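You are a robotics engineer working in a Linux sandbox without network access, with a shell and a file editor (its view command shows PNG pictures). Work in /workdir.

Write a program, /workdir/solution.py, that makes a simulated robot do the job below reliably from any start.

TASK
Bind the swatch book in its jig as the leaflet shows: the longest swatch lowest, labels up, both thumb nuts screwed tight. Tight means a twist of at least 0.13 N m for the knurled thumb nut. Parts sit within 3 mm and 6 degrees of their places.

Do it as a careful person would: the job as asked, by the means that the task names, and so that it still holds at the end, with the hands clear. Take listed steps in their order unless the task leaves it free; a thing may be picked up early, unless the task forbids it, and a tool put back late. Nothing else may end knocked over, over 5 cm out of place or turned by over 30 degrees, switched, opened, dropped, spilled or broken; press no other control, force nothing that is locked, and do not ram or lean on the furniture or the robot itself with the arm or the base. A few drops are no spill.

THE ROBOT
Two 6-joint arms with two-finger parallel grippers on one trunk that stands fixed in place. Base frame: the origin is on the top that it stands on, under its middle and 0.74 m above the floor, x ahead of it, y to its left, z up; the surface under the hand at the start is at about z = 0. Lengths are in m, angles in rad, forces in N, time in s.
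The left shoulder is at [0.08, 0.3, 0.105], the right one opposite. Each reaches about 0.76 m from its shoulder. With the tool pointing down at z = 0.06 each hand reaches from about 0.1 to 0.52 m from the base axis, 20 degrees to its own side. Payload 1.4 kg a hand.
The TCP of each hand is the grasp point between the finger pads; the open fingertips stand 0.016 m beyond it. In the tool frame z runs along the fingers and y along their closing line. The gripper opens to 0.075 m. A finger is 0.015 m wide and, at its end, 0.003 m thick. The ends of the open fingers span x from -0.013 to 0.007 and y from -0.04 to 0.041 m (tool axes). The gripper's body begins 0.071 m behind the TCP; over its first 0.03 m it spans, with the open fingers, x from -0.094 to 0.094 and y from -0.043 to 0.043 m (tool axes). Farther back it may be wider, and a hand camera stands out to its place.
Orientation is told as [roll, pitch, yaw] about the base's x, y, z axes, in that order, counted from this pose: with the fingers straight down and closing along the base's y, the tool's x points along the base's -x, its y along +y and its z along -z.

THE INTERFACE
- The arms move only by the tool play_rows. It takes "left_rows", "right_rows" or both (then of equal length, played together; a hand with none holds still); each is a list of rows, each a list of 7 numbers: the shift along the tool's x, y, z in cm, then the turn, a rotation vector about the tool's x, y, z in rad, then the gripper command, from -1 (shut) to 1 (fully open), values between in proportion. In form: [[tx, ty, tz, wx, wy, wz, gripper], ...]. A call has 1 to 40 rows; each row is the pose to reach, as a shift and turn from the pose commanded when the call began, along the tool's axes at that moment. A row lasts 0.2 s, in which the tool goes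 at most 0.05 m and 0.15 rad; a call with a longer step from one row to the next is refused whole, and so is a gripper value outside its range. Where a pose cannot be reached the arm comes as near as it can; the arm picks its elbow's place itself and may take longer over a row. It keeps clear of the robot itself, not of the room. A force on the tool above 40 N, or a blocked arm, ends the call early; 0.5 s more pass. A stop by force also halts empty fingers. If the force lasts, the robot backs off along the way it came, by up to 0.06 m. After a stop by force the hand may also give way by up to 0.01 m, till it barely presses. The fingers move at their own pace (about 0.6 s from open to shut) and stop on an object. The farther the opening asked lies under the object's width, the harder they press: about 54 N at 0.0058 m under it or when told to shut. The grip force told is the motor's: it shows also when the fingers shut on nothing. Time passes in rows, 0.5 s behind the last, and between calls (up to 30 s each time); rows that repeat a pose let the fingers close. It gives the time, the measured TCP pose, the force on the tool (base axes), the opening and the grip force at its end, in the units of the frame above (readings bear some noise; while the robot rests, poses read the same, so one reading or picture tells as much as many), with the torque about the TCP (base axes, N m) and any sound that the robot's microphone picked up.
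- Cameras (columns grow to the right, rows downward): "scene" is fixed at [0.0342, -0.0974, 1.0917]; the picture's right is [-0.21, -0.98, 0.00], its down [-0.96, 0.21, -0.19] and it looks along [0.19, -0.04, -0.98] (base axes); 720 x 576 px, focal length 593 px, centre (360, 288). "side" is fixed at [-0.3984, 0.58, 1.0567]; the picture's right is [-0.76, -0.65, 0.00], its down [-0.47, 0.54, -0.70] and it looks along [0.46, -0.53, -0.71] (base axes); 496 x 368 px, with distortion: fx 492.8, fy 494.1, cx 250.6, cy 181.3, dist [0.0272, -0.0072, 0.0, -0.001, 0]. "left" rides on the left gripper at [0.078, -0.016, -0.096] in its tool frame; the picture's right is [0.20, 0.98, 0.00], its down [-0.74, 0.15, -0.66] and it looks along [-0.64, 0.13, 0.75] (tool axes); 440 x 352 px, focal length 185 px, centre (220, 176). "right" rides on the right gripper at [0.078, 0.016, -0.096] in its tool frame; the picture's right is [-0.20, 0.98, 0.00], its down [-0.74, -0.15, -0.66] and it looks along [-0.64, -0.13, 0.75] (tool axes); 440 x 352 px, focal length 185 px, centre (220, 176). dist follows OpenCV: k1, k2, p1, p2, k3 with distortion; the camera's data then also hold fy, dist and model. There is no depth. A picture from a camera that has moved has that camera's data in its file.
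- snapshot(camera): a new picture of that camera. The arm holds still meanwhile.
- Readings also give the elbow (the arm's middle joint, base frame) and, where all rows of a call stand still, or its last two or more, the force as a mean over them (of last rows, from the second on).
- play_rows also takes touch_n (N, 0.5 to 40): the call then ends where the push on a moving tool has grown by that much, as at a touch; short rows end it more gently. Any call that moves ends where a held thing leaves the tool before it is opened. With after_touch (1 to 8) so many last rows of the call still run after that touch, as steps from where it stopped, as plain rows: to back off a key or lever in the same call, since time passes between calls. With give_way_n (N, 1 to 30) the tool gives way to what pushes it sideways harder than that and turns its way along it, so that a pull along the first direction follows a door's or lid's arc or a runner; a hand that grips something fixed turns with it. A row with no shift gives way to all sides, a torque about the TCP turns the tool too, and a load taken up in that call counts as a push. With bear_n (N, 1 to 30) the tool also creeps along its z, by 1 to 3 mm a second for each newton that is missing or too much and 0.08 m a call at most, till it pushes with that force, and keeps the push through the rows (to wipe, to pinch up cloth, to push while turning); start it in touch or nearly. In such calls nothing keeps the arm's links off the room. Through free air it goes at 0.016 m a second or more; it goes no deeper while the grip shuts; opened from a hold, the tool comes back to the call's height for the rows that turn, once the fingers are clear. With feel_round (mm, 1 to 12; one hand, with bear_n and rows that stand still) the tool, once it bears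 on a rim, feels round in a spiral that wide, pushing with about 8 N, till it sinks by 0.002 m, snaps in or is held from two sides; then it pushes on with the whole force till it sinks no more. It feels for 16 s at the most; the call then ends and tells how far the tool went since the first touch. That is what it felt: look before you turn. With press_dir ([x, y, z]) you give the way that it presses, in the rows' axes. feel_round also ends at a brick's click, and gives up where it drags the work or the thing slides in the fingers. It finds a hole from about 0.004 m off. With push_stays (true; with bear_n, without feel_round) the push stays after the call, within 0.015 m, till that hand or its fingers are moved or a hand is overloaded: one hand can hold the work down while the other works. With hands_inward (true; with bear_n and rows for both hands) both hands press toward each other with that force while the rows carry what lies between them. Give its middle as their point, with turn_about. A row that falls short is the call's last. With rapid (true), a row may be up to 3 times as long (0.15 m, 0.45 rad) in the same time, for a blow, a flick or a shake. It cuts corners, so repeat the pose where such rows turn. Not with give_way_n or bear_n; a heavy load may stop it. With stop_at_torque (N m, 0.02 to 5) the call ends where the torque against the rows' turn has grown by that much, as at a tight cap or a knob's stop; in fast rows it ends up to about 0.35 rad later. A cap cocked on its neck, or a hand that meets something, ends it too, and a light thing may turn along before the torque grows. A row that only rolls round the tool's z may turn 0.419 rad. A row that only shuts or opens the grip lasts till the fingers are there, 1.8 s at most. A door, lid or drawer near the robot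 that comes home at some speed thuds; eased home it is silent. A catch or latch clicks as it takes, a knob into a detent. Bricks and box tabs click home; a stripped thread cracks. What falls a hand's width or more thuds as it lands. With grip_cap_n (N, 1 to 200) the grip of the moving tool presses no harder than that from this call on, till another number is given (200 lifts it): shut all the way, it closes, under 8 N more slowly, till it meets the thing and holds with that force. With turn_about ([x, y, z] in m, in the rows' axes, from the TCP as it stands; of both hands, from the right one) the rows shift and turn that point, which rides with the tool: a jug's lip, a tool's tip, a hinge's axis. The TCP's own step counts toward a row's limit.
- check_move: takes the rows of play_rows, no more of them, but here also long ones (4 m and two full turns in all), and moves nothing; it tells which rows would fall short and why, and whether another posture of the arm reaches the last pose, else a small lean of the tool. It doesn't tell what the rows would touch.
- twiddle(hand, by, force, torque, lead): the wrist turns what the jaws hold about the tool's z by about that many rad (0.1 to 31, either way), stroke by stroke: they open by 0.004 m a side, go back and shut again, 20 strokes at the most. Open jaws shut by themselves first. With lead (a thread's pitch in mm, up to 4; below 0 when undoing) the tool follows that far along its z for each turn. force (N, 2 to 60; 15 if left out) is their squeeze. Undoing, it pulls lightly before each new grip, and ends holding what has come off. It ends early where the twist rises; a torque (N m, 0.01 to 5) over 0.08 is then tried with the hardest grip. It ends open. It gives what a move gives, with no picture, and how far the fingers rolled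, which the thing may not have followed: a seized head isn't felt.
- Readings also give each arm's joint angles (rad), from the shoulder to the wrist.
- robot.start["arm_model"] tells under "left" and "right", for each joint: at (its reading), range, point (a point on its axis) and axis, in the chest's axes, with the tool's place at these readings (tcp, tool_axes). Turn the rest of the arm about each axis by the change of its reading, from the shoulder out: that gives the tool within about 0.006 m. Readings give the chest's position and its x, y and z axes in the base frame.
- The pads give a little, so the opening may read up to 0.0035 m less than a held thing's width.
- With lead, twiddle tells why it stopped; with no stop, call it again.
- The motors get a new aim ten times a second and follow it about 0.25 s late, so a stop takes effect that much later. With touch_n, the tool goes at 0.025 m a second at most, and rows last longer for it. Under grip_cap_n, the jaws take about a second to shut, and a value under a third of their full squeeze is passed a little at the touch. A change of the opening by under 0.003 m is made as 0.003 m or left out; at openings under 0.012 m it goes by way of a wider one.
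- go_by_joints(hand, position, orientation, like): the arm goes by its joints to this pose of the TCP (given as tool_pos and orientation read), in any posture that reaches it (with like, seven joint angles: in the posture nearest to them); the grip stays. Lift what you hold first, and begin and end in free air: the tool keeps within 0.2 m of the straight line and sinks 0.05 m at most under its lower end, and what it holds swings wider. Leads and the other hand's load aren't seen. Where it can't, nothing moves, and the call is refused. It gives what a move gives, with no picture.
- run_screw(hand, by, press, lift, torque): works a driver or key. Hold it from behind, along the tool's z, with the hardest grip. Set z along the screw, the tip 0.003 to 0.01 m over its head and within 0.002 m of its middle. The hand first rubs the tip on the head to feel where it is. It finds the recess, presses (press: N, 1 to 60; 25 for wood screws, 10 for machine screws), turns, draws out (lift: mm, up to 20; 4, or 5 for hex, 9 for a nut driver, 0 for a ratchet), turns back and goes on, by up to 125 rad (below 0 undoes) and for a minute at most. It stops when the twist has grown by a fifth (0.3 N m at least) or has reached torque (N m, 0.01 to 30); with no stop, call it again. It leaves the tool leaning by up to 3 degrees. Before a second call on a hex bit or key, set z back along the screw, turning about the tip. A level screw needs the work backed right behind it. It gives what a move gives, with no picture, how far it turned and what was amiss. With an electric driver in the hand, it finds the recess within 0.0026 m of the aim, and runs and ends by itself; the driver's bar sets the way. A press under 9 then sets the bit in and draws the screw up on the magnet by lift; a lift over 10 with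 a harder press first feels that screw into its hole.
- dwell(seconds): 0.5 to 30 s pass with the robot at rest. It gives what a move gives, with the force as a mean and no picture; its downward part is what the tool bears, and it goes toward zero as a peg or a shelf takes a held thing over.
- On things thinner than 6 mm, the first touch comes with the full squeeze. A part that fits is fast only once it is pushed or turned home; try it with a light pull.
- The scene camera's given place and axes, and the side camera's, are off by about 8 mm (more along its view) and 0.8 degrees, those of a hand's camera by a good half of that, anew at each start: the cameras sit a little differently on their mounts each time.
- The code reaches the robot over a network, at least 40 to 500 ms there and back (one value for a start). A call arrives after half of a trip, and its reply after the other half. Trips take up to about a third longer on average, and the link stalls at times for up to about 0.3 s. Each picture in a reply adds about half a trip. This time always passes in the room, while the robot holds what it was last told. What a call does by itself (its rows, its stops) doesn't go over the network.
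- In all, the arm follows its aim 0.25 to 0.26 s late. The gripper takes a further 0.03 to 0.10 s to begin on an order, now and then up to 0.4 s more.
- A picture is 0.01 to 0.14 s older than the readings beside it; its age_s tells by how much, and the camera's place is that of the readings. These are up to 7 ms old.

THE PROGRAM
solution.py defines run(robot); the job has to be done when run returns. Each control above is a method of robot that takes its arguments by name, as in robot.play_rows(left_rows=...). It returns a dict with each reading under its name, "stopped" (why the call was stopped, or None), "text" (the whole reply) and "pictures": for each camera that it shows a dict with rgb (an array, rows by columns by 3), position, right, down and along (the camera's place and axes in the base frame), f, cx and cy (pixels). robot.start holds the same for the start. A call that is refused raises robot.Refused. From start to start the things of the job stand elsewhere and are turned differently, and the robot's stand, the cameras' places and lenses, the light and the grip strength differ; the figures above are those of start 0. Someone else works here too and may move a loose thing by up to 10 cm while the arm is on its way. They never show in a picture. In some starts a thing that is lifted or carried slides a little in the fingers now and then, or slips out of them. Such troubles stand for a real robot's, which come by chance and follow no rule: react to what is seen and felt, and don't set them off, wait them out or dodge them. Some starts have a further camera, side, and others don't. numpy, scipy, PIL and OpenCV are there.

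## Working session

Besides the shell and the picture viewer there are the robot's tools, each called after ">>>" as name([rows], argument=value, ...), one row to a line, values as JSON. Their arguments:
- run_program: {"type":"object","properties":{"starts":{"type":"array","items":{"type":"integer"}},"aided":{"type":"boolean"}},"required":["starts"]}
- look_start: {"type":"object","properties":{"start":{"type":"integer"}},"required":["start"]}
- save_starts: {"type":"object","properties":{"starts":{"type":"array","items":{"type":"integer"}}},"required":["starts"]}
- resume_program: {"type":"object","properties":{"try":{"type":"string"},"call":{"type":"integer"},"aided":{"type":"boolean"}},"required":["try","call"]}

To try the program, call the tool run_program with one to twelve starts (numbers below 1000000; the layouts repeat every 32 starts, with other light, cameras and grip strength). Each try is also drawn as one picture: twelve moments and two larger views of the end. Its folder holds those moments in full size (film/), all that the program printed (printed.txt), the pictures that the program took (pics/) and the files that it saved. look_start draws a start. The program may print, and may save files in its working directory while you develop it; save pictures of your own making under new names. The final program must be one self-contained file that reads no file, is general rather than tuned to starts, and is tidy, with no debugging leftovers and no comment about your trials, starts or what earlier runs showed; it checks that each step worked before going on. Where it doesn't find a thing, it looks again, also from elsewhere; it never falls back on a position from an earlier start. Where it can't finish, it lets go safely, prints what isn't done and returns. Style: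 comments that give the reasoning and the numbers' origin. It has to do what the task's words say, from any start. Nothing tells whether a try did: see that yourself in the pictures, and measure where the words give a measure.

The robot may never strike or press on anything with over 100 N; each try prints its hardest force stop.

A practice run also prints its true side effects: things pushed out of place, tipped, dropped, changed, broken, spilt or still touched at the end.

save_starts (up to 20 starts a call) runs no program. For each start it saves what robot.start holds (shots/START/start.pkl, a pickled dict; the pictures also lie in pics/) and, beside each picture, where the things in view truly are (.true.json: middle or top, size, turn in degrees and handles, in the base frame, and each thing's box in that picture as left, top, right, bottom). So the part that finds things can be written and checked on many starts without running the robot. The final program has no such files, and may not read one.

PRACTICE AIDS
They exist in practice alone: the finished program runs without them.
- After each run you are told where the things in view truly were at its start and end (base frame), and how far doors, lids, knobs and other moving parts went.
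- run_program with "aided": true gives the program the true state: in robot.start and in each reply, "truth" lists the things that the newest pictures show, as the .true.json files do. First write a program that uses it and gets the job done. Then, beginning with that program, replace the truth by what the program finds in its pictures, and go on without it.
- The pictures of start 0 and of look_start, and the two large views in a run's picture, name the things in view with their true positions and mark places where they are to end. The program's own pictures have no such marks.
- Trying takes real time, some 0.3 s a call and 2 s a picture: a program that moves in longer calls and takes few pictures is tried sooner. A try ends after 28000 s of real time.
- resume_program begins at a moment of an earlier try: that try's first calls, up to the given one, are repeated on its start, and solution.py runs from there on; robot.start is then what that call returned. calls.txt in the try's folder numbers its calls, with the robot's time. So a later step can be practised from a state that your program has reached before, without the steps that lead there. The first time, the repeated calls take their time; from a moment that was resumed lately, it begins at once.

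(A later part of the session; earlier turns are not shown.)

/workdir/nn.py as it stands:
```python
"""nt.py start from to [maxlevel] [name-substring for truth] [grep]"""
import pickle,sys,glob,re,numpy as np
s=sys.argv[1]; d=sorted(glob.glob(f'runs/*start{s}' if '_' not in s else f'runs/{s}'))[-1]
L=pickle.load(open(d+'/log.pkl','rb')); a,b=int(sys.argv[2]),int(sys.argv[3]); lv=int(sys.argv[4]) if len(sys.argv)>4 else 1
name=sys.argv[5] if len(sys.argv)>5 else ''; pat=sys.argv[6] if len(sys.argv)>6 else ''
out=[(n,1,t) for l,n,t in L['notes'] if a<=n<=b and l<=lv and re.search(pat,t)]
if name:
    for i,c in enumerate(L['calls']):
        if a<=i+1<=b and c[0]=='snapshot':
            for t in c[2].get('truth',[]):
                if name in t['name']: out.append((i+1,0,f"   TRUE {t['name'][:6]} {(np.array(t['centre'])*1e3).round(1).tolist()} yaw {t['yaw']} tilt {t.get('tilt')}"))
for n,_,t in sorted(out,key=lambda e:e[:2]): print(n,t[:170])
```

>>> run_program(starts=[1044,1045,1047,1048,1050,1051,1052,1053,1055,1033,1034,1035], aided=true)

```text
start 1044: the program ran to its end; ended at 1768 s after 850 calls; force stops 0; side effects: none; picture: runs/034_start1044/film.png
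truly, at the start (base frame, m): back board middle [0.384, 0.283, 0.025], turned 179.0 degrees; black swatch card middle [0.233, -0.376, 0.014], turned -89.0 degrees; blue swatch card middle [0.254, 0.169, 0.014], turned -80.0 degrees; green swatch card middle [0.224, 0.337, 0.014], turned -80.0 degrees; red swatch card middle [0.229, -0.206, 0.014], turned -89.0 degrees; orange swatch card middle [0.239, 0.253, 0.014], turned -80.0 degrees; yellow swatch card middle [0.235, -0.461, 0.014], turned -89.0 degrees; pink swatch card middle [0.269, 0.086, 0.014], turned -80.0 degrees; white swatch card middle [0.304, -0.081, 0.012], turned -75.0 degrees; header card middle [0.359, -0.192, 0.014], turned -96.0 degrees; binding strip middle [0.351, -0.272, 0.014], turned -96.0 degrees; knurled thumb nut middle [0.355, -0.449, 0.007], turned 130.0 degrees; knurled thumb nut middle [0.382, -0.113, 0.007], turned 63.0 degrees; ribbed rest middle [0.355, -0.227, 0.006], turned -96.0 degrees; ribbed rest middle [0.232, -0.331, 0.006], turned -89.0 degrees; ribbed rest middle [0.247, 0.209, 0.006], turned -80.0 degrees
truly, at the end (base frame, m): back board middle [0.3, -0.05, 0.035], turned -90.0 degrees; black swatch card middle [0.291, -0.05, 0.016], turned -91.0 degrees; blue swatch card middle [0.297, -0.051, 0.02], turned -90.0 degrees; green swatch card middle [0.303, -0.05, 0.024], turned -91.0 degrees; red swatch card middle [0.31, -0.049, 0.028], turned -91.0 degrees; orange swatch card middle [0.315, -0.049, 0.032], turned -91.0 degrees; yellow swatch card middle [0.322, -0.051, 0.036], turned -91.0 degrees; pink swatch card middle [0.327, -0.051, 0.04], turned -91.0 degrees; white swatch card middle [0.333, -0.05, 0.044], turned -91.0 degrees; header card middle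 [0.342, -0.05, 0.047], turned -91.0 degrees; binding strip middle [0.342, -0.05, 0.051], turned -91.0 degrees; knurled thumb nut middle [0.319, -0.05, 0.059], turned -46.0 degrees; knurled thumb nut middle [0.364, -0.051, 0.059], turned 3.0 degrees
The book is bound, and both thumb nuts are tight.
calls 850 troubles 2 []

start 1045: the program ran to its end; ended at 1403 s after 677 calls; force stops 0; side effects: none; picture: runs/034_start1045/film.png
truly, at the start (base frame, m): back board middle [0.398, -0.014, 0.025], turned -3.0 degrees; black swatch card middle [0.19, -0.508, 0.014], turned -97.0 degrees; blue swatch card middle [0.16, -0.002, 0.014], turned -110.0 degrees; green swatch card middle [0.22, 0.158, 0.014], turned -110.0 degrees; red swatch card middle [0.209, -0.339, 0.014], turned -97.0 degrees; orange swatch card middle [0.19, 0.078, 0.014], turned -110.0 degrees; yellow swatch card middle [0.18, -0.593, 0.014], turned -97.0 degrees; pink swatch card middle [0.131, -0.081, 0.014], turned -110.0 degrees; white swatch card middle [0.368, -0.543, 0.002], turned -12.0 degrees; header card middle [0.41, -0.334, 0.014], turned -104.0 degrees; binding strip middle [0.391, -0.412, 0.014], turned -104.0 degrees; knurled thumb nut middle [0.282, -0.679, 0.007], turned 136.0 degrees; knurled thumb nut middle [0.461, -0.562, 0.007], turned 89.0 degrees; ribbed rest middle [0.402, -0.368, 0.006], turned -104.0 degrees; binding leaflet middle [0.578, -0.273, 0.133], turned -89.0 degrees; folded grey t-shirt middle [0.613, 0.26, 0.031], turned -3.0 degrees
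truly, at the end (base frame, m): back board middle [0.301, -0.2, 0.035], turned -90.0 degrees; black swatch card middle [0.291, -0.2, 0.016], turned -91.0 degrees; blue swatch card middle [0.297, -0.201, 0.02], turned -90.0 degrees; green swatch card middle [0.304, -0.199, 0.024], turned -91.0 degrees; red swatch card middle [0.309, -0.2, 0.028], turned -91.0 degrees; orange swatch card middle [0.316, -0.2, 0.032], turned -91.0 degrees; yellow swatch card middle [0.321, -0.2, 0.036], turned -91.0 degrees; pink swatch card middle [0.328, -0.201, 0.04], turned -91.0 degrees; white swatch card middle [0.334, -0.201, 0.044], turned -91.0 degrees; header card middle [0.343, -0.2, 0.047], turned -91.0 degrees; binding strip middle [0.343, -0.201, 0.051], turned -91.0 degrees; knurled thumb nut middle [0.365, -0.2, 0.059], turned -175.0 degrees; knurled thumb nut middle [0.32, -0.2, 0.059], turned -152.0 degrees
The book is bound, and both thumb nuts are tight.
calls 677 troubles 0 []

start 1047: the program ran to its end; ended at 2114 s after 1009 calls; force stops 0; side effects: none; picture: runs/034_start1047/film.png
truly, at the start (base frame, m): back board middle [0.42, 0.339, 0.025], turned 13.0 degrees; black swatch card middle [0.248, -0.309, 0.014], turned -91.0 degrees; blue swatch card middle [0.249, 0.238, 0.014], turned -95.0 degrees; green swatch card middle [0.263, 0.408, 0.014], turned -95.0 degrees; red swatch card middle [0.249, -0.139, 0.014], turned -91.0 degrees; orange swatch card middle [0.256, 0.323, 0.014], turned -95.0 degrees; yellow swatch card middle [0.247, -0.394, 0.014], turned -91.0 degrees; pink swatch card middle [0.241, 0.154, 0.014], turned -95.0 degrees; white swatch card middle [0.383, -0.129, 0.017], turned 102.0 degrees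; header card middle [0.4, -0.13, 0.014], turned -90.0 degrees; binding strip middle [0.4, -0.21, 0.014], turned -90.0 degrees; knurled thumb nut middle [0.138, -0.213, 0.007], turned -91.0 degrees; knurled thumb nut middle [0.474, -0.259, 0.007], turned -58.0 degrees; ribbed rest middle [0.4, -0.165, 0.006], turned -90.0 degrees; ribbed rest middle [0.252, 0.278, 0.006], turned -95.0 degrees; ribbed rest middle [0.248, -0.264, 0.006], turned -91.0 degrees
truly, at the end (base frame, m): back board middle [0.302, 0.0, 0.035], turned -90.0 degrees; black swatch card middle [0.292, 0.0, 0.016], turned -91.0 degrees; blue swatch card middle [0.298, 0.0, 0.02], turned -90.0 degrees; green swatch card middle [0.305, -0.001, 0.024], turned -90.0 degrees; red swatch card middle [0.31, 0.0, 0.028], turned -90.0 degrees; orange swatch card middle [0.317, -0.001, 0.032], turned -89.0 degrees; yellow swatch card middle [0.322, -0.001, 0.036], turned -90.0 degrees; pink swatch card middle [0.328, 0.0, 0.04], turned -91.0 degrees; white swatch card middle [0.334, -0.001, 0.044], turned -90.0 degrees; header card middle [0.342, -0.001, 0.047], turned -91.0 degrees; binding strip middle [0.342, -0.001, 0.051], turned -91.0 degrees; knurled thumb nut middle [0.321, 0.0, 0.059], turned -50.0 degrees; knurled thumb nut middle [0.366, -0.001, 0.059], turned 90.0 degrees
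The book is bound, and both thumb nuts are tight.
calls 1009 troubles 0 []

start 1048: the program ran to its end; ended at 1701 s after 808 calls; force stops 0; side effects: none; picture: runs/034_start1048/film.png
truly, at the start (base frame, m): back board middle [0.41, 0.4, 0.025], turned 7.0 degrees; black swatch card middle [0.174, -0.084, 0.014], turned -80.0 degrees; blue swatch card middle [0.184, 0.408, 0.014], turned -92.0 degrees; green swatch card middle [0.19, 0.577, 0.014], turned -92.0 degrees; red swatch card middle [0.145, 0.083, 0.014], turned -80.0 degrees; orange swatch card middle [0.187, 0.493, 0.014], turned -92.0 degrees; yellow swatch card middle [0.189, -0.168, 0.014], turned -80.0 degrees; pink swatch card middle [0.181, 0.323, 0.014], turned -92.0 degrees; white swatch card middle [0.397, -0.204, 0.002], turned 138.0 degrees; header card middle [0.363, -0.002, 0.014], turned -118.0 degrees; binding strip middle [0.326, -0.073, 0.014], turned -118.0 degrees; knurled thumb nut middle [0.341, 0.125, 0.007], turned 79.0 degrees; knurled thumb nut middle [0.538, -0.082, 0.007], turned -15.0 degrees; binding leaflet middle [0.601, 0.206, 0.133], turned -89.0 degrees; folded blue t-shirt middle [0.605, -0.26, 0.031], turned 3.0 degrees; folded blue t-shirt middle [0.603, -0.253, 0.01], turned 3.0 degrees
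truly, at the end (base frame, m): back board middle [0.301, 0.2, 0.035], turned -90.0 degrees; black swatch card middle [0.292, 0.201, 0.016], turned -91.0 degrees; blue swatch card middle [0.297, 0.2, 0.02], turned -90.0 degrees; green swatch card middle [0.304, 0.2, 0.024], turned -91.0 degrees; red swatch card middle [0.31, 0.2, 0.028], turned -90.0 degrees; orange swatch card middle [0.315, 0.201, 0.032], turned -91.0 degrees; yellow swatch card middle [0.322, 0.201, 0.036], turned -92.0 degrees; pink swatch card middle [0.328, 0.2, 0.04], turned -91.0 degrees; white swatch card middle [0.334, 0.2, 0.044], turned -91.0 degrees; header card middle [0.343, 0.2, 0.047], turned -91.0 degrees; binding strip middle [0.343, 0.2, 0.051], turned -92.0 degrees; knurled thumb nut middle [0.32, 0.2, 0.059], turned 6.0 degrees; knurled thumb nut middle [0.365, 0.199, 0.059], turned -35.0 degrees; ribbed rest middle [0.185, 0.451, 0.006], turned -92.0 degrees
The book is bound, and both thumb nuts are tight.
calls 808 troubles 2 []

start 1050: the program ran to its end; ended at 1779 s after 888 calls; force stops 0; side effects: none; picture: runs/034_start1050/film.png
truly, at the start (base frame, m): back board middle [0.412, 0.269, 0.025], turned -6.0 degrees; black swatch card middle [0.229, -0.282, 0.014], turned -89.0 degrees; blue swatch card middle [0.235, 0.226, 0.014], turned -77.0 degrees; green swatch card middle [0.197, 0.392, 0.014], turned -77.0 degrees; red swatch card middle [0.226, -0.112, 0.014], turned -89.0 degrees; orange swatch card middle [0.216, 0.309, 0.014], turned -77.0 degrees; yellow swatch card middle [0.231, -0.367, 0.014], turned -89.0 degrees; pink swatch card middle [0.254, 0.144, 0.014], turned -77.0 degrees; white swatch card middle [0.128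, -0.473, 0.002], turned 65.0 degrees; header card middle [0.413, -0.156, 0.014], turned -78.0 degrees; binding strip middle [0.43, -0.234, 0.014], turned -78.0 degrees; knurled thumb nut middle [0.33, -0.164, 0.007], turned 111.0 degrees; knurled thumb nut middle [0.445, -0.449, 0.007], turned 117.0 degrees; ribbed rest middle [0.42, -0.19, 0.006], turned -78.0 degrees; ribbed rest middle [0.226, 0.265, 0.006], turned -77.0 degrees; ribbed rest middle [0.228, -0.237, 0.006], turned -89.0 degrees
truly, at the end (base frame, m): back board middle [0.301, 0.0, 0.035], turned -90.0 degrees; black swatch card middle [0.291, 0.0, 0.016], turned -90.0 degrees; blue swatch card middle [0.297, 0.0, 0.02], turned -91.0 degrees; green swatch card middle [0.303, 0.0, 0.024], turned -90.0 degrees; red swatch card middle [0.309, 0.0, 0.028], turned -90.0 degrees; orange swatch card middle [0.315, 0.0, 0.032], turned -90.0 degrees; yellow swatch card middle [0.321, -0.001, 0.036], turned -91.0 degrees; pink swatch card middle [0.327, 0.0, 0.04], turned -91.0 degrees; white swatch card middle [0.334, 0.0, 0.044], turned -91.0 degrees; header card middle [0.341, 0.0, 0.047], turned -91.0 degrees; binding strip middle [0.341, -0.001, 0.051], turned -92.0 degrees; knurled thumb nut middle [0.32, 0.0, 0.059], turned 162.0 degrees; knurled thumb nut middle [0.365, -0.001, 0.059], turned 156.0 degrees
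The book is bound, and both thumb nuts are tight.
calls 888 troubles 3 []

start 1051: the program ran to its end; ended at 2038 s after 1030 calls; force stops 0; side effects: none; picture: runs/034_start1051/film.png
truly, at the start (base frame, m): back board middle [0.398, 0.42, 0.025], turned -3.0 degrees; black swatch card middle [0.177, -0.102, 0.014], turned -81.0 degrees; blue swatch card middle [0.265, 0.388, 0.014], turned -89.0 degrees; green swatch card middle [0.261, 0.558, 0.014], turned -89.0 degrees; red swatch card middle [0.15, 0.066, 0.014], turned -81.0 degrees; orange swatch card middle [0.263, 0.473, 0.014], turned -89.0 degrees; yellow swatch card middle [0.191, -0.185, 0.014], turned -81.0 degrees; pink swatch card middle [0.267, 0.303, 0.014], turned -89.0 degrees; white swatch card middle [0.325, -0.09, 0.009], turned -169.0 degrees; header card middle [0.323, 0.054, 0.014], turned -92.0 degrees; binding strip middle [0.321, -0.026, 0.014], turned -92.0 degrees; knurled thumb nut middle [0.391, -0.225, 0.007], turned 162.0 degrees; knurled thumb nut middle [0.5, -0.083, 0.007], turned -156.0 degrees; binding leaflet middle [0.573, 0.23, 0.133], turned -84.0 degrees; ribbed rest middle [0.264, 0.428, 0.006], turned -89.0 degrees; folded blue t-shirt middle [0.605, -0.26, 0.031], turned 3.0 degrees
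truly, at the end (base frame, m): back board middle [0.301, 0.2, 0.035], turned -90.0 degrees; black swatch card middle [0.291, 0.201, 0.016], turned -91.0 degrees; blue swatch card middle [0.297, 0.201, 0.02], turned -91.0 degrees; green swatch card middle [0.304, 0.2, 0.024], turned -90.0 degrees; red swatch card middle [0.31, 0.201, 0.028], turned -90.0 degrees; orange swatch card middle [0.315, 0.2, 0.032], turned -90.0 degrees; yellow swatch card middle [0.321, 0.2, 0.036], turned -90.0 degrees; pink swatch card middle [0.327, 0.2, 0.04], turned -91.0 degrees; white swatch card middle [0.334, 0.2, 0.044], turned -91.0 degrees; header card middle [0.341, 0.199, 0.047], turned -92.0 degrees; binding strip middle [0.341, 0.2, 0.051], turned -93.0 degrees; knurled thumb nut middle [0.365, 0.199, 0.059], turned 146.0 degrees; knurled thumb nut middle [0.32, 0.2, 0.059], turned 132.0 degrees
The book is bound, and both thumb nuts are tight.
calls 1030 troubles 4 []

start 1052: the program ran to its end; ended at 1820 s after 891 calls; force stops 0; side effects: none; picture: runs/034_start1052/film.png
truly, at the start (base frame, m): back board middle [0.406, 0.297, 0.025], turned 174.0 degrees; black swatch card middle [0.251, -0.208, 0.014], turned -97.0 degrees; blue swatch card middle [0.246, 0.313, 0.014], turned -74.0 degrees; green swatch card middle [0.198, 0.476, 0.014], turned -74.0 degrees; red swatch card middle [0.271, -0.039, 0.014], turned -97.0 degrees; orange swatch card middle [0.222, 0.394, 0.014], turned -74.0 degrees; yellow swatch card middle [0.241, -0.292, 0.014], turned -97.0 degrees; pink swatch card middle [0.269, 0.231, 0.014], turned -74.0 degrees; white swatch card middle [0.407, -0.177, 0.002], turned 99.0 degrees; header card middle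 [0.403, -0.017, 0.014], turned -80.0 degrees; binding strip middle [0.417, -0.096, 0.014], turned -80.0 degrees; knurled thumb nut middle [0.384, -0.24, 0.007], turned -7.0 degrees; knurled thumb nut middle [0.352, -0.314, 0.007], turned 112.0 degrees; ribbed rest middle [0.234, 0.351, 0.006], turned -74.0 degrees; ribbed rest middle [0.257, -0.163, 0.006], turned -97.0 degrees; binding leaflet middle [0.607, 0.175, 0.133], turned -91.0 degrees
truly, at the end (base frame, m): back board middle [0.301, 0.1, 0.035], turned -90.0 degrees; black swatch card middle [0.292, 0.099, 0.016], turned -90.0 degrees; blue swatch card middle [0.298, 0.101, 0.02], turned -90.0 degrees; green swatch card middle [0.304, 0.1, 0.024], turned -90.0 degrees; red swatch card middle [0.311, 0.1, 0.028], turned -91.0 degrees; orange swatch card middle [0.316, 0.099, 0.032], turned -90.0 degrees; yellow swatch card middle [0.323, 0.099, 0.036], turned -90.0 degrees; pink swatch card middle [0.328, 0.1, 0.04], turned -91.0 degrees; white swatch card middle [0.333, 0.1, 0.044], turned -91.0 degrees; header card middle [0.342, 0.1, 0.047], turned -92.0 degrees; binding strip middle [0.342, 0.1, 0.051], turned -92.0 degrees; knurled thumb nut middle [0.365, 0.1, 0.059], turned 129.0 degrees; knurled thumb nut middle [0.32, 0.1, 0.059], turned -103.0 degrees
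The book is bound, and both thumb nuts are tight.
calls 891 troubles 1 []

start 1053: the program ran to its end; ended at 1578 s after 836 calls; force stops 0; side effects: none; picture: runs/034_start1053/film.png
truly, at the start (base frame, m): back board middle [0.397, 0.431, 0.025], turned -94.0 degrees; black swatch card middle [0.194, -0.121, 0.014], turned -90.0 degrees; blue swatch card middle [0.182, 0.399, 0.014], turned -92.0 degrees; green swatch card middle [0.187, 0.569, 0.014], turned -92.0 degrees; red swatch card middle [0.192, 0.049, 0.014], turned -90.0 degrees; orange swatch card middle [0.185, 0.484, 0.014], turned -92.0 degrees; yellow swatch card middle [0.194, -0.206, 0.014], turned -90.0 degrees; pink swatch card middle [0.18, 0.314, 0.014], turned -92.0 degrees; white swatch card middle [0.365, -0.204, 0.002], turned -128.0 degrees; header card middle [0.343, 0.063, 0.014], turned -53.0 degrees; binding strip middle [0.391, -0.001, 0.014], turned -53.0 degrees; knurled thumb nut middle [0.355, -0.081, 0.007], turned 150.0 degrees; knurled thumb nut middle [0.405, -0.111, 0.007], turned -64.0 degrees; binding leaflet middle [0.56, 0.136, 0.133], turned -91.0 degrees; folded blue t-shirt middle [0.605, -0.26, 0.031], turned 3.0 degrees; folded blue t-shirt middle [0.603, -0.253, 0.01], turned 3.0 degrees
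truly, at the end (base frame, m): back board middle [0.301, 0.2, 0.035], turned -90.0 degrees; black swatch card middle [0.291, 0.2, 0.016], turned -90.0 degrees; blue swatch card middle [0.298, 0.2, 0.02], turned -90.0 degrees; green swatch card middle [0.303, 0.201, 0.024], turned -91.0 degrees; red swatch card middle [0.31, 0.199, 0.028], turned -91.0 degrees; orange swatch card middle [0.315, 0.201, 0.032], turned -91.0 degrees; yellow swatch card middle [0.321, 0.2, 0.036], turned -90.0 degrees; pink swatch card middle [0.327, 0.2, 0.04], turned -90.0 degrees; white swatch card middle [0.333, 0.2, 0.044], turned -91.0 degrees; header card middle [0.342, 0.2, 0.047], turned -91.0 degrees; binding strip middle [0.342, 0.199, 0.051], turned -92.0 degrees; knurled thumb nut middle [0.32, 0.2, 0.059], turned -75.0 degrees; knurled thumb nut middle [0.365, 0.2, 0.059], turned 56.0 degrees
The book is bound, and both thumb nuts are tight.
calls 836 troubles 3 []

start 1055: the program ran to its end; ended at 1991 s after 925 calls; force stops 0; side effects: none; picture: runs/034_start1055/film.png
truly, at the start (base frame, m): back board middle [0.375, 0.267, 0.025], turned 5.0 degrees; black swatch card middle [0.254, -0.28, 0.014], turned -80.0 degrees; blue swatch card middle [0.205, 0.215, 0.014], turned -94.0 degrees; green swatch card middle [0.216, 0.384, 0.014], turned -94.0 degrees; red swatch card middle [0.224, -0.113, 0.014], turned -80.0 degrees; orange swatch card middle [0.211, 0.3, 0.014], turned -94.0 degrees; yellow swatch card middle [0.27, -0.363, 0.014], turned -80.0 degrees; pink swatch card middle [0.2, 0.13, 0.014], turned -94.0 degrees; white swatch card middle [0.292, 0.01, 0.012], turned -112.0 degrees; header card middle [0.403,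 -0.134, 0.014], turned -88.0 degrees; binding strip middle [0.406, -0.214, 0.014], turned -88.0 degrees; knurled thumb nut middle [0.402, -0.291, 0.007], turned -71.0 degrees; knurled thumb nut middle [0.433, -0.342, 0.007], turned 118.0 degrees; ribbed rest middle [0.404, -0.169, 0.006], turned -88.0 degrees; ribbed rest middle [0.246, -0.236, 0.006], turned -80.0 degrees; ribbed rest middle [0.208, 0.255, 0.006], turned -94.0 degrees
truly, at the end (base frame, m): back board middle [0.3, 0.0, 0.035], turned -90.0 degrees; black swatch card middle [0.291, 0.001, 0.016], turned -91.0 degrees; blue swatch card middle [0.297, 0.0, 0.02], turned -90.0 degrees; green swatch card middle [0.303, -0.001, 0.024], turned -90.0 degrees; red swatch card middle [0.309, -0.001, 0.028], turned -90.0 degrees; orange swatch card middle [0.315, 0.0, 0.032], turned -90.0 degrees; yellow swatch card middle [0.321, 0.0, 0.036], turned -91.0 degrees; pink swatch card middle [0.327, 0.0, 0.04], turned -91.0 degrees; white swatch card middle [0.334, 0.0, 0.044], turned -91.0 degrees; header card middle [0.341, -0.001, 0.047], turned -90.0 degrees; binding strip middle [0.342, -0.001, 0.051], turned -91.0 degrees; knurled thumb nut middle [0.364, -0.001, 0.059], turned -62.0 degrees; knurled thumb nut middle [0.319, 0.0, 0.059], turned 131.0 degrees
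The book is bound, and both thumb nuts are tight.
calls 925 troubles 0 []

start 1033: the program ran to its end; ended at 1709 s after 799 calls; force stops 0; side effects: none; picture: runs/034_start1033/film.png
truly, at the start (base frame, m): back board middle [0.411, 0.1, 0.025], turned -168.0 degrees; black swatch card middle [0.255, -0.378, 0.014], turned -90.0 degrees; blue swatch card middle [0.234, 0.105, 0.014], turned -101.0 degrees; green swatch card middle [0.266, 0.272, 0.014], turned -101.0 degrees; red swatch card middle [0.254, -0.208, 0.014], turned -90.0 degrees; orange swatch card middle [0.25, 0.188, 0.014], turned -101.0 degrees; yellow swatch card middle [0.256, -0.463, 0.014], turned -90.0 degrees; pink swatch card middle [0.218, 0.021, 0.014], turned -101.0 degrees; white swatch card middle [0.401, -0.413, 0.002], turned 14.0 degrees; header card middle [0.405, -0.221, 0.014], turned -110.0 degrees; binding strip middle [0.377, -0.296, 0.014], turned -110.0 degrees; knurled thumb nut middle [0.075, -0.496, 0.007], turned -137.0 degrees; knurled thumb nut middle [0.39, -0.59, 0.007], turned -147.0 degrees; ribbed rest middle [0.392, -0.254, 0.006], turned -110.0 degrees; ribbed rest middle [0.255, -0.333, 0.006], turned -90.0 degrees; folded grey t-shirt middle [0.613, 0.36, 0.031], turned -3.0 degrees
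truly, at the end (base frame, m): back board middle [0.302, -0.1, 0.035], turned -90.0 degrees; black swatch card middle [0.292, -0.1, 0.016], turned -91.0 degrees; blue swatch card middle [0.298, -0.099, 0.02], turned -91.0 degrees; green swatch card middle [0.305, -0.101, 0.024], turned -90.0 degrees; red swatch card middle [0.311, -0.101, 0.028], turned -90.0 degrees; orange swatch card middle [0.316, -0.1, 0.032], turned -91.0 degrees; yellow swatch card middle [0.322, -0.1, 0.036], turned -91.0 degrees; pink swatch card middle [0.328, -0.1, 0.04], turned -91.0 degrees; white swatch card middle [0.334, -0.1, 0.044], turned -91.0 degrees; header card middle [0.343, -0.1, 0.047], turned -91.0 degrees; binding strip middle [0.342, -0.1, 0.051], turned -92.0 degrees; knurled thumb nut middle [0.366, -0.101, 0.059], turned 33.0 degrees; knurled thumb nut middle [0.321, -0.1, 0.059], turned -99.0 degrees
The book is bound, and both thumb nuts are tight.
calls 799 troubles 0 []

start 1034: the program ran to its end; ended at 2204 s after 1202 calls; force stops 0; side effects: none; picture: runs/034_start1034/film.png
truly, at the start (base frame, m): back board middle [0.408, 0.46, 0.025], turned 11.0 degrees; black swatch card middle [0.243, -0.223, 0.014], turned -84.0 degrees; blue swatch card middle [0.224, 0.302, 0.014], turned -74.0 degrees; green swatch card middle [0.177, 0.466, 0.014], turned -74.0 degrees; red swatch card middle [0.226, -0.054, 0.014], turned -84.0 degrees; orange swatch card middle [0.2, 0.384, 0.014], turned -74.0 degrees; yellow swatch card middle [0.251, -0.308, 0.014], turned -84.0 degrees; pink swatch card middle [0.247, 0.22, 0.014], turned -74.0 degrees; white swatch card middle [0.299, 0.077, 0.012], turned -174.0 degrees; header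 card middle [0.41, -0.035, 0.014], turned -86.0 degrees; binding strip middle [0.416, -0.115, 0.014], turned -86.0 degrees; knurled thumb nut middle [0.433, -0.222, 0.007], turned 30.0 degrees; knurled thumb nut middle [0.463, -0.317, 0.007], turned -86.0 degrees; binding leaflet middle [0.576, 0.176, 0.133], turned -91.0 degrees; ribbed rest middle [0.213, 0.341, 0.006], turned -74.0 degrees; ribbed rest middle [0.238, -0.178, 0.006], turned -84.0 degrees
truly, at the end (base frame, m): back board middle [0.301, 0.1, 0.035], turned -90.0 degrees; black swatch card middle [0.291, 0.1, 0.016], turned -91.0 degrees; blue swatch card middle [0.298, 0.1, 0.02], turned -91.0 degrees; green swatch card middle [0.303, 0.1, 0.024], turned -90.0 degrees; red swatch card middle [0.31, 0.101, 0.028], turned -91.0 degrees; orange swatch card middle [0.316, 0.101, 0.032], turned -91.0 degrees; yellow swatch card middle [0.321, 0.101, 0.036], turned -91.0 degrees; pink swatch card middle [0.327, 0.1, 0.04], turned -91.0 degrees; white swatch card middle [0.333, 0.1, 0.044], turned -91.0 degrees; header card middle [0.342, 0.1, 0.047], turned -91.0 degrees; binding strip middle [0.342, 0.1, 0.051], turned -92.0 degrees; knurled thumb nut middle [0.365, 0.099, 0.059], turned -10.0 degrees; knurled thumb nut middle [0.32, 0.1, 0.059], turned -119.0 degrees
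The book is bound, and both thumb nuts are tight.
calls 1202 troubles 2 []

start 1035: the program ran to its end; ended at 2026 s after 1181 calls; force stops 0; side effects: none; picture: runs/034_start1035/film.png
truly, at the start (base frame, m): back board middle [0.389, 0.26, 0.025], turned -13.0 degrees; black swatch card middle [0.262, -0.28, 0.014], turned -77.0 degrees; blue swatch card middle [0.215, 0.217, 0.014], turned -98.0 degrees; green swatch card middle [0.24, 0.385, 0.014], turned -98.0 degrees; red swatch card middle [0.225, -0.114, 0.014], turned -77.0 degrees; orange swatch card middle [0.227, 0.301, 0.014], turned -98.0 degrees; yellow swatch card middle [0.281, -0.363, 0.014], turned -77.0 degrees; pink swatch card middle [0.202, 0.133, 0.014], turned -98.0 degrees; white swatch card middle [0.296, 0.069, 0.009], turned 96.0 degrees; header card middle [0.4, -0.13, 0.014], turned -90.0 degrees; binding strip middle [0.4, -0.21, 0.014], turned -90.0 degrees; knurled thumb nut middle [0.428, -0.339, 0.007], turned 92.0 degrees; knurled thumb nut middle [0.432, -0.449, 0.007], turned 162.0 degrees; ribbed rest middle [0.4, -0.165, 0.006], turned -90.0 degrees; ribbed rest middle [0.252, -0.236, 0.006], turned -77.0 degrees; ribbed rest middle [0.221, 0.256, 0.006], turned -98.0 degrees
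truly, at the end (base frame, m): back board middle [0.3, 0.0, 0.035], turned -90.0 degrees; black swatch card middle [0.291, -0.001, 0.016], turned -90.0 degrees; blue swatch card middle [0.297, 0.0, 0.02], turned -90.0 degrees; green swatch card middle [0.303, 0.0, 0.024], turned -90.0 degrees; red swatch card middle [0.309, -0.001, 0.028], turned -90.0 degrees; orange swatch card middle [0.315, 0.0, 0.032], turned -90.0 degrees; yellow swatch card middle [0.321, -0.001, 0.036], turned -90.0 degrees; pink swatch card middle [0.327, 0.0, 0.04], turned -90.0 degrees; white swatch card middle [0.333, -0.001, 0.044], turned -91.0 degrees; header card middle [0.341, 0.0, 0.047], turned -91.0 degrees; binding strip middle [0.341, 0.0, 0.051], turned -92.0 degrees; knurled thumb nut middle [0.319, 0.0, 0.059], turned 96.0 degrees; knurled thumb nut middle [0.364, -0.001, 0.059], turned 161.0 degrees
The book is bound, and both thumb nuts are tight.
calls 1181 troubles 2 []
```

```bash
cd /workdir; for d in runs/034_*; do echo "$d miss $(grep -c ' MISS ' $d/notes.txt)"; grep -E "^0 [0-9]+ (TROUBLE|CRASH|DRAG|POSTURE)" $d/notes.txt | cut -c3-130; done; echo; grep -h " MISS " runs/03[134]_*/notes.txt | awk '{print $4,$5}' | sort | uniq -c
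```

```text
runs/034_start1033 miss 2
runs/034_start1034 miss 14
373 TROUBLE the black swatch does not go in
429 TROUBLE the black swatch is not where it was
runs/034_start1035 miss 14
65 TROUBLE the left arm was stopped: stopped in row 23 (left hand): the held thing left the tool; the commanded pose is now the 
278 TROUBLE the back board does not go in
runs/034_start1044 miss 1
205 TROUBLE the left arm was stopped: stopped in row 1 (left hand): the held thing left the tool; the commanded pose is now the 
522 TROUBLE the first thumb nut is not where it was
runs/034_start1045 miss 1
runs/034_start1047 miss 0
runs/034_start1048 miss 0
293 TROUBLE the pink swatch is not where it was
343 TROUBLE the white swatch is not where it was
runs/034_start1050 miss 0
37 TROUBLE the left arm was stopped: stopped in row 16 (left hand): the held thing left the tool; the commanded pose is now the 
413 TROUBLE the right arm was stopped: out of reach
684 TROUBLE the right arm was stopped: stopped in row 15 (right hand): the held thing left the tool; the commanded pose is now t
runs/034_start1051 miss 0
39 TROUBLE the left arm was stopped: stopped in row 14 (left hand): the held thing left the tool; the commanded pose is now the 
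310 TROUBLE the yellow swatch is not where it was
316 TROUBLE the left arm was stopped: out of reach
347 TROUBLE the right arm was stopped: stopped in row 9 (right hand): the arm was blocked (forearm on something outside); the co
runs/034_start1052 miss 0
859 TROUBLE the left arm was stopped: stopped in row 14 (left hand): the held thing left the tool; the commanded pose is now the
runs/034_start1053 miss 1
61 TROUBLE the back board is not to be seen in its place
187 TROUBLE the left arm was stopped: stopped in row 12 (left hand): the held thing left the tool; the commanded pose is now the
203 TROUBLE there is no room for the fingers beside the red swatch
runs/034_start1055 miss 1

     21 back board
     10 binding strip
     33 black swatch
      1 blue swatch
      8 first thumb
      3 green swatch
      2 orange swatch
      1 pink swatch
      1 second thumb
      4 white swatch
     14 yellow swatch
```

```bash
cd /workdir && python nn.py 034_start1051 280 360 1 yellow | cut -c1-200 | grep -v "^left_\|^right_"; sed -n 338,350p runs/034_start1051/calls.txt | cut -c1-200
```

```text
280    TRUE yellow [191.0, -187.0, 14.0] yaw -81.0 tilt 0
280   find yellow swatch score 0.73 0.64 agree 0.88 0.88 off [0.15 0.00 0.07 0.53 -0.66 -0.19]
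280   trim [0.04 1.16 0.03 0.55] h 11.7
282   down, short 0.57
283   shut 53.5 24.9
284    TRUE yellow [190.0, -186.0, 14.0] yaw -80.0 tilt 0
284   find yellow swatch score 0.73 0.63 agree 0.74 0.95 off [-1.79 -0.12 -0.94 0.34 0.21 3.0]
284   held [1.61 -0.07 15.7] [-0.08 0.34 -2.5] 13.2
288    TRUE yellow [443.0, 18.0, 91.0] yaw -151.0 tilt 5
288   find yellow swatch score 0.81 0.68 agree 0.98 0.98 off [-0.18 0.03 -0.08 0.26 0.19 0.09]
288   held [1.72 -0.06 15.8] [-0.18 0.43 -2.5] 1.05
290   laid [441.5 2.7 18.7] depth -14.0
292 PICK yellow swatch left cost 0.34 G -2.1 -10.0 flip False
303    TRUE yellow [445.0, 16.0, 2.0] yaw -151.0 tilt 0
303   find jig score 0.73 0.73 agree 0.93 0.93 off [-0.19 -0.31 0.22 0.29 0.05 -0.22]
303   jig True 4.0
303   posts 0.65 1.79 [-0.07 -0.12 -0.01 0.00 0.00 -0.14]
305    TRUE yellow [445.0, 16.0, 2.0] yaw -151.0 tilt 0
305   find jig score 0.73 0.73 agree 0.93 0.93 off [-0.55 0.48 0.20 0.58 0.23 -0.04]
305   jig True 9.2
305   posts 0.74 5.0 [-0.15 -0.26 -0.01 0.00 0.00 -0.24]
310    TRUE yellow [445.0, 16.0, 2.0] yaw -151.0 tilt 0
310   find yellow swatch score 0.52 0.45 agree 0.12 0.21 off [9.3 12.0 3.7 0.18 -1.06 13.2]
310   find yellow swatch score 0.55 0.53 agree 0.06 0.27 off [1.42 15.3 20.0 10.7 -19.3 23.0]
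310 TROUBLE the yellow swatch is not where it was
315 SHORT left 1.19 t: 521.5
316 TROUBLE the left arm was stopped: out of reach
321    TRUE yellow [445.0, 16.0, 2.0] yaw -151.0 tilt 0
321 scene scene yellow swatch 0.75 [414.5 44.2 7.0] 2.1
321   ink 0.05
322    TRUE yellow [445.0, 16.0, 2.0] yaw -151.0 tilt 0
322 PICK yellow swatch right cost 1.29 G -72.6 10.0 slant False tip True spot [260.0 -260.0 -1.83]
328    TRUE yellow [445.0, 16.0, 2.0] yaw -151.0 tilt 0
328   find yellow swatch score 0.74 0.67 agree 0.42 0.68 off [-7.9 -7.5 -8.3 -0.34 -0.05 0.47]
328   find yellow swatch score 0.73 0.67 agree 0.42 0.68 off [-7.8 -7.5 -8.3 -0.21 -0.10 0.49]
330    TRUE yellow [445.0, 16.0, 2.0] yaw -151.0 tilt 0
330   find yellow swatch score 0.65 0.62 agree 0.68 0.68 off [-1.08 0.89 0.01 -0.07 -0.19 -0.25]
330   find yellow swatch score 0.67 0.62 agree 0.68 0.63 off [-1.10 0.91 0.04 -0.00 -0.22 -0.21]
332    TRUE yellow [445.0, 16.0, 2.0] yaw -151.0 tilt 0
332   find yellow swatch score 0.52 0.49 agree 0.65 0.67 off [0.25 0.41 -0.21 -0.58 -0.22 0.14]
332   find yellow swatch score 0.55 0.49 agree 0.65 0.60 off [0.31 0.40 -0.27 -0.85 -0.26 0.13]
332   trim [0.23 1.33 0.23 1.59] h 8.7
333   trim [0.67 -2.6 0.67 -2.3] h 13.6
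334   trim [0.45 -0.58 0.45 -0.31] h 15.1
335    TRUE yellow [445.0, 16.0, 2.0] yaw -151.0 tilt 0
335   find yellow swatch score 0.58 0.54 agree 0.66 0.66 off [-0.03 0.10 -0.24 -0.00 0.07 -0.04]
335   find yellow swatch score 0.60 0.53 agree 0.66 0.66 off [-0.02 0.09 -0.25 -0.04 0.06 -0.05]
335   trim [0.51 -0.67 0.51 -0.39] h 15.3
337   down, short 1.52
338   shut 53.1 24.4
339    TRUE yellow [445.0, 16.0, 2.0] yaw -151.0 tilt 0
339   find yellow swatch score 0.44 0.37 agree 0.62 0.46 off [0.22 -0.57 -0.20 -0.03 -0.18 -0.89]
339   find yellow swatch score 0.44 0.37 agree 0.62 0.50 off [0.28 -0.60 -0.24 -0.05 -0.21 -0.89]
339   held [-68.3 -0.00 28.4] [0.41 17.0 -0.04] 0.18
344    TRUE yellow [292.0, -197.0, 129.0] yaw -14.0 tilt 92
344   find yellow swatch score 0.34 0.22 agree 0.73 0.60 off [0.14 -0.52 -0.16 -0.11 0.00 -1.09]
344   find yellow swatch score 0.35 0.22 agree 0.73 0.60 off [0.20 -0.53 -0.21 -0.14 -0.00 -1.12]
344   held [-68.3 -0.00 28.4] [0.41 17.0 -0.04] 0.18
346 SHORT right 0.17 t: 588.4
347 TROUBLE the right arm was stopped: stopped in row 9 (right hand): the arm was blocked (forearm on something outside); the commanded pose is now the measured one
353    TRUE yellow [455.0, 18.0, 70.0] yaw -153.0 tilt 4
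353   find yellow swatch score 0.48 0.39 agree 0.68 0.68 off [-0.02 -0.54 -0.06 -0.35 -0.07 -1.22]
353   find yellow swatch score 0.49 0.39 agree 0.71 0.71 off [0.03 -0.55 -0.08 -0.62 -0.09 -1.25]
353   held [-68.3 -0.00 28.4] [0.41 17.0 -0.04] 0.18
359   laid [424.7 39.4 2.5] depth 5.0
338 563.9 s play_rows
339 564.1 s snapshot
340 565.9 s play_rows
341 567.8 s play_rows
342 574.5 s play_rows
343 581.9 s play_rows
344 582.0 s snapshot
345 586.2 s play_rows
346 588.4 s play_rows
347 589.3 s go_by_joints
348 590.7 s play_rows
349 592.6 s play_rows
350 594.6 s play_rows
```

```bash
cd /workdir && python nn.py 034_start1034 100 215 1 black | cut -c1-200 | grep -v trim | head -120
```

```text
103    TRUE black  [243.0, -223.0, 14.0] yaw -84.0 tilt 0
103   find black swatch score 0.76 0.76 agree 0.86 0.86 off [3.4 -1.11 -7.5 -0.10 1.66 0.17]
105    TRUE black  [243.0, -223.0, 14.0] yaw -84.0 tilt 0
105   find black swatch score 0.77 0.77 agree 0.94 0.94 off [2.4 0.49 -1.15 -0.51 0.94 -0.23]
107    TRUE black  [243.0, -223.0, 14.0] yaw -84.0 tilt 0
107   find black swatch score 0.77 0.76 agree 0.99 0.99 off [-1.06 -1.16 -0.93 -0.16 0.11 -0.26]
109    TRUE black  [243.0, -223.0, 14.0] yaw -84.0 tilt 0
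109   find black swatch score 0.76 0.76 agree 0.99 0.99 off [0.31 0.20 0.10 0.22 -0.31 -0.01]
110   down, short -0.37
111   shut 53.1 26.2
112    TRUE black  [242.0, -223.0, 14.0] yaw -85.0 tilt 0
112   find black swatch score 0.77 0.76 agree 0.95 0.95 off [0.25 -0.04 -0.04 0.32 0.25 -0.93]
112   held [1.10 -0.04 15.7] [-0.79 33.9 0.92] 0.90
117    TRUE black  [292.0, 99.0, 71.0] yaw -90.0 tilt 1
117   find black swatch score 0.71 0.69 agree 0.94 0.94 off [-0.20 -0.00 0.15 -0.09 0.05 -0.03]
117   held [1.14 -0.05 15.7] [-0.75 33.9 0.93] 0.29
117   find jig score 0.62 0.53 agree 1.00 1.00 off [-0.03 0.21 0.07 0.01 -0.04 0.08]
117   jig True 0.35
126    TRUE black  [292.0, 100.0, 70.0] yaw -90.0 tilt 1
126   find black swatch score 0.73 0.71 agree 0.96 0.94 off [-0.02 -0.03 0.05 -0.04 -0.02 -0.02]
126   held [1.13 -0.06 15.6] [-0.73 33.9 0.94] 0.08
126   find jig score 0.64 0.57 agree 1.00 1.00 off [-0.18 0.44 -0.01 0.02 0.08 -0.07]
126   jig True 0.91
127   enter 0.00 0.00 depth -0.42 at [0.80 -0.44 0.42 0.46 0.61 -0.16] F [-3.9 -5.4 -1.20]
128   enter 0.00 0.00 depth 0.46 at [0.15 -7.2 -0.46 -2.7 0.64 -1.17] F [-5.0 -7.3 -2.1]
129   enter 0.00 0.00 depth 1.05 at [0.74 -7.3 -1.05 -2.8 0.38 -1.22] F [-3.9 -6.6 -0.80]
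130   enter 0.00 0.00 depth 0.41 at [1.15 -9.4 -0.41 -3.7 0.03 -1.86] F [-3.0 -5.6 0.50]
131    TRUE black  [293.0, 92.0, 62.0] yaw -92.0 tilt 2
131   find black swatch score 0.76 0.71 agree 0.91 0.91 off [-0.33 0.11 0.20 0.25 -0.12 0.14]
131   held [1.21 -0.03 15.6] [-0.80 33.9 0.92] 1.03
132   enter 0.00 0.00 depth 0.34 at [1.07 -9.3 -0.34 -3.6 -0.01 -1.83] F [-2.9 -4.8 1.00]
132 MISS black swatch 0.00 0.00
135    TRUE black  [293.0, 97.0, 62.0] yaw -91.0 tilt 1
135   find black swatch score 0.77 0.75 agree 0.97 0.97 off [-0.11 0.01 0.10 0.09 -0.08 0.05]
135   held [1.22 -0.03 15.5] [-0.82 33.9 0.92] 0.15
135   find jig score 0.67 0.65 agree 0.87 0.87 off [-0.59 0.24 -0.88 -0.11 0.20 0.09]
135   jig True 2.4
143    TRUE black  [292.0, 101.0, 67.0] yaw -90.0 tilt 1
143   find black swatch score 0.74 0.71 agree 0.95 0.97 off [0.08 -0.06 -0.05 -0.12 0.01 -0.04]
143   held [1.22 -0.04 15.5] [-0.81 33.9 0.90] 0.19
143   find jig score 0.59 0.58 agree 1.00 1.00 off [0.51 -0.92 0.35 0.05 -0.14 -0.09]
143   jig True 6.8
145   enter 1.50 0.00 depth -4.8 at [2.5 0.17 4.8 1.28 -0.18 0.03] F [2.3 5.7 2.0]
146   enter 1.50 0.00 depth -4.0 at [3.6 -3.3 4.0 -0.32 -0.90 -0.65] F [-0.80 -0.80 -0.80]
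147   enter 1.50 0.00 depth -0.73 at [2.8 -5.4 0.73 -1.18 -0.61 -0.72] F [3.5 5.7 3.4]
148   enter 1.50 0.00 depth -0.03 at [5.5 -6.8 0.03 -1.84 -2.1 -1.88] F [3.0 6.4 4.0]
149    TRUE black  [298.0, 94.0, 61.0] yaw -91.0 tilt 2
149   find black swatch score 0.70 0.69 agree 0.87 0.86 off [-0.39 0.20 0.27 -0.02 0.24 -0.04]
149   held [1.27 -0.00 15.5] [-0.80 34.1 0.91] 2.9
150   enter 1.50 0.00 depth 0.14 at [5.4 -6.9 -0.14 -1.87 -1.87 -1.89] F [4.7 7.6 5.7]
150 MISS black swatch 1.50 0.00
153    TRUE black  [291.0, 96.0, 69.0] yaw -90.0 tilt 1
153   find black swatch score 0.75 0.74 agree 0.96 0.96 off [0.12 -0.08 -0.10 -0.03 -0.20 0.05]
153   held [1.26 -0.02 15.5] [-0.80 34.0 0.90] 0.66
153   find jig score 0.67 0.67 agree 0.78 0.78 off [0.25 -0.57 0.10 0.02 -0.05 -0.05]
153   jig True 1.98
160    TRUE black  [290.0, 101.0, 74.0] yaw -90.0 tilt 2
160   find black swatch score 0.75 0.73 agree 0.94 0.94 off [-0.02 -0.07 0.01 0.01 -0.18 0.06]
160   held [1.26 -0.03 15.5] [-0.80 33.8 0.89] 0.45
160   find jig score 0.62 0.44 agree 0.97 0.94 off [0.41 -0.72 0.29 0.03 -0.20 0.22]
160   jig True 3.9
162   enter -1.50 0.00 depth -10.2 at [-1.19 -0.22 10.2 2.4 0.10 0.05] F [0.40 1.40 2.6]
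163   enter -1.50 0.00 depth -9.1 at [-0.71 -5.0 9.1 0.17 -0.32 -0.79] F [-4.4 -5.6 0.10]
164   enter -1.50 0.00 depth -6.3 at [-0.29 -5.4 6.3 -0.48 -0.22 -0.85] F [-5.4 -6.6 -1.10]
165   enter -1.50 0.00 depth -2.4 at [-1.28 -12.5 2.4 -3.4 -0.25 -1.65] F [2.1 3.3 3.0]
166    TRUE black  [291.0, 88.0, 65.0] yaw -91.0 tilt 2
166   find black swatch score 0.73 0.71 agree 0.92 0.89 off [-0.21 0.07 0.12 0.03 -0.07 0.15]
166   held [1.31 -0.02 15.5] [-0.80 33.9 0.88] 0.65
167   enter -1.50 0.00 depth -2.4 at [-1.36 -12.5 2.4 -3.4 -0.23 -1.63] F [1.10 2.0 2.5]
167 MISS black swatch -1.50 0.00
170    TRUE black  [289.0, 91.0, 64.0] yaw -90.0 tilt 1
170   find black swatch score 0.76 0.75 agree 0.93 0.93 off [-0.12 0.08 0.10 -0.18 -0.22 0.19]
170   held [1.32 -0.00 15.4] [-0.78 33.8 0.84] 0.99
170   find jig score 0.68 0.67 agree 0.78 0.78 off [-0.02 0.26 0.15 0.07 0.02 -0.11]
170   jig True 1.05
181    TRUE black  [294.0, 101.0, 74.0] yaw -90.0 tilt 2
181   find black swatch score 0.73 0.71 agree 0.95 0.95 off [0.19 -0.07 -0.11 -0.08 -0.09 0.10]
181   held [1.29 -0.02 15.5] [-0.77 33.7 0.81] 0.70
181   find jig score 0.63 0.42 agree 1.00 1.00 off [-0.31 -0.40 -0.55 -0.08 0.13 0.05]
181   jig True 2.5
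183    TRUE black  [293.0, 99.0, 74.0] yaw -90.0 tilt 1
183   find black swatch score 0.76 0.75 agree 0.94 0.94 off [0.17 -0.05 -0.10 -0.04 -0.00 0.09]
183   held [1.27 -0.03 15.5] [-0.78 33.7 0.78] 0.43
183   find jig score 0.67 0.66 agree 0.76 0.76 off [0.01 0.43 0.14 0.03 0.05 -0.16]
183   jig True 2.2
184   enter 0.75 -1.30 depth -5.5 at [2.1 -1.12 5.5 0.90 -0.48 -0.12] F [-1.60 -1.60 1.50]
185   enter 0.75 -1.30 depth -2.6 at [2.9 -5.7 2.6 -1.58 -0.79 -1.16] F [-3.4 -3.5 0.20]
186   enter 0.75 -1.30 depth -2.1 at [2.8 -5.8 2.1 -1.53 -0.85 -1.16] F [0.50 1.40 1.90]
187   enter 0.75 -1.30 depth -1.36 at [6.1 -4.8 1.36 -1.71 -2.1 -2.1] F [-3.2 -5.1 -1.20]
188    TRUE black  [297.0, 95.0, 61.0] yaw -91.0 tilt 2
188   find black swatch score 0.73 0.71 agree 0.84 0.70 off [0.10 0.02 -0.08 -0.06 -0.00 0.16]
188   held [1.27 -0.03 15.5] [-0.78 33.7 0.74] 0.50
189   enter 0.75 -1.30 depth -0.67 at [6.0 -5.1 0.67 -1.89 -1.96 -2.0] F [-3.5 -5.4 -0.20]
189 MISS black swatch 0.75 -1.30
192    TRUE black  [293.0, 96.0, 62.0] yaw -91.0 tilt 1
192   find black swatch score 0.75 0.73 agree 0.88 0.88 off [0.07 0.06 0.02 0.26 -0.14 0.22]
192   held [1.23 -0.02 15.5] [-0.82 33.6 0.71] 1.24
192   find jig score 0.67 0.66 agree 0.97 0.97 off [-0.03 0.12 0.08 0.02 -0.05 0.14]
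192   jig True 0.73
198    TRUE black  [290.0, 100.0, 70.0] yaw -90.0 tilt 1
198   find black swatch score 0.72 0.71 agree 0.94 0.94 off [0.14 -0.09 -0.13 -0.04 0.12 0.00]
198   held [1.23 -0.03 15.6] [-0.81 33.6 0.71] 0.48
198   find jig score 0.62 0.57 agree 1.00 1.00 off [0.47 -0.81 0.28 0.03 -0.11 -0.14]
198   jig True 6.1
206   enter -0.75 -1.30 depth -3.9 at [0.07 -0.74 3.9 1.89 1.05 -0.10] F [-0.20 1.90 0.60]
207   enter -0.75 -1.30 depth -4.5 at [0.15 -4.6 4.5 0.31 0.70 -0.69] F [-0.60 1.20 -0.40]
208   enter -0.75 -1.30 depth -4.5 at [0.62 -4.4 4.5 0.11 0.66 -0.72] F [-4.1 -7.0 -2.9]
209   enter -0.75 -1.30 depth -4.3 at [-0.73 -11.8 4.3 -2.9 0.74 -1.53] F [-4.5 -4.8 -2.2]
210    TRUE black  [291.0, 88.0, 67.0] yaw -91.0 tilt 2
210   find black swatch score 0.74 0.73 agree 0.86 0.86 off [-0.21 0.11 0.12 -0.03 0.09 0.07]
210   held [1.27 -0.01 15.5] [-0.80 33.7 0.71] 0.85
211   enter -0.75 -1.30 depth -4.4 at [-0.75 -11.8 4.4 -2.9 0.83 -1.52] F [-5.5 -5.4 -3.1]
211 MISS black swatch -0.75 -1.30
214    TRUE black  [296.0, 99.0, 79.0] yaw -91.0 tilt 2
214   find black swatch score 0.74 0.72 agree 0.96 0.96 off [0.29 -0.09 -0.17 -0.03 -0.03 0.02]
214   held [1.23 -0.03 15.6] [-0.80 33.7 0.70] 0.74
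214   find jig score 0.63 0.61 agree 0.88 0.88 off [0.95 0.90 1.28 0.19 -0.30 -0.03]
214   jig True 15.8
```

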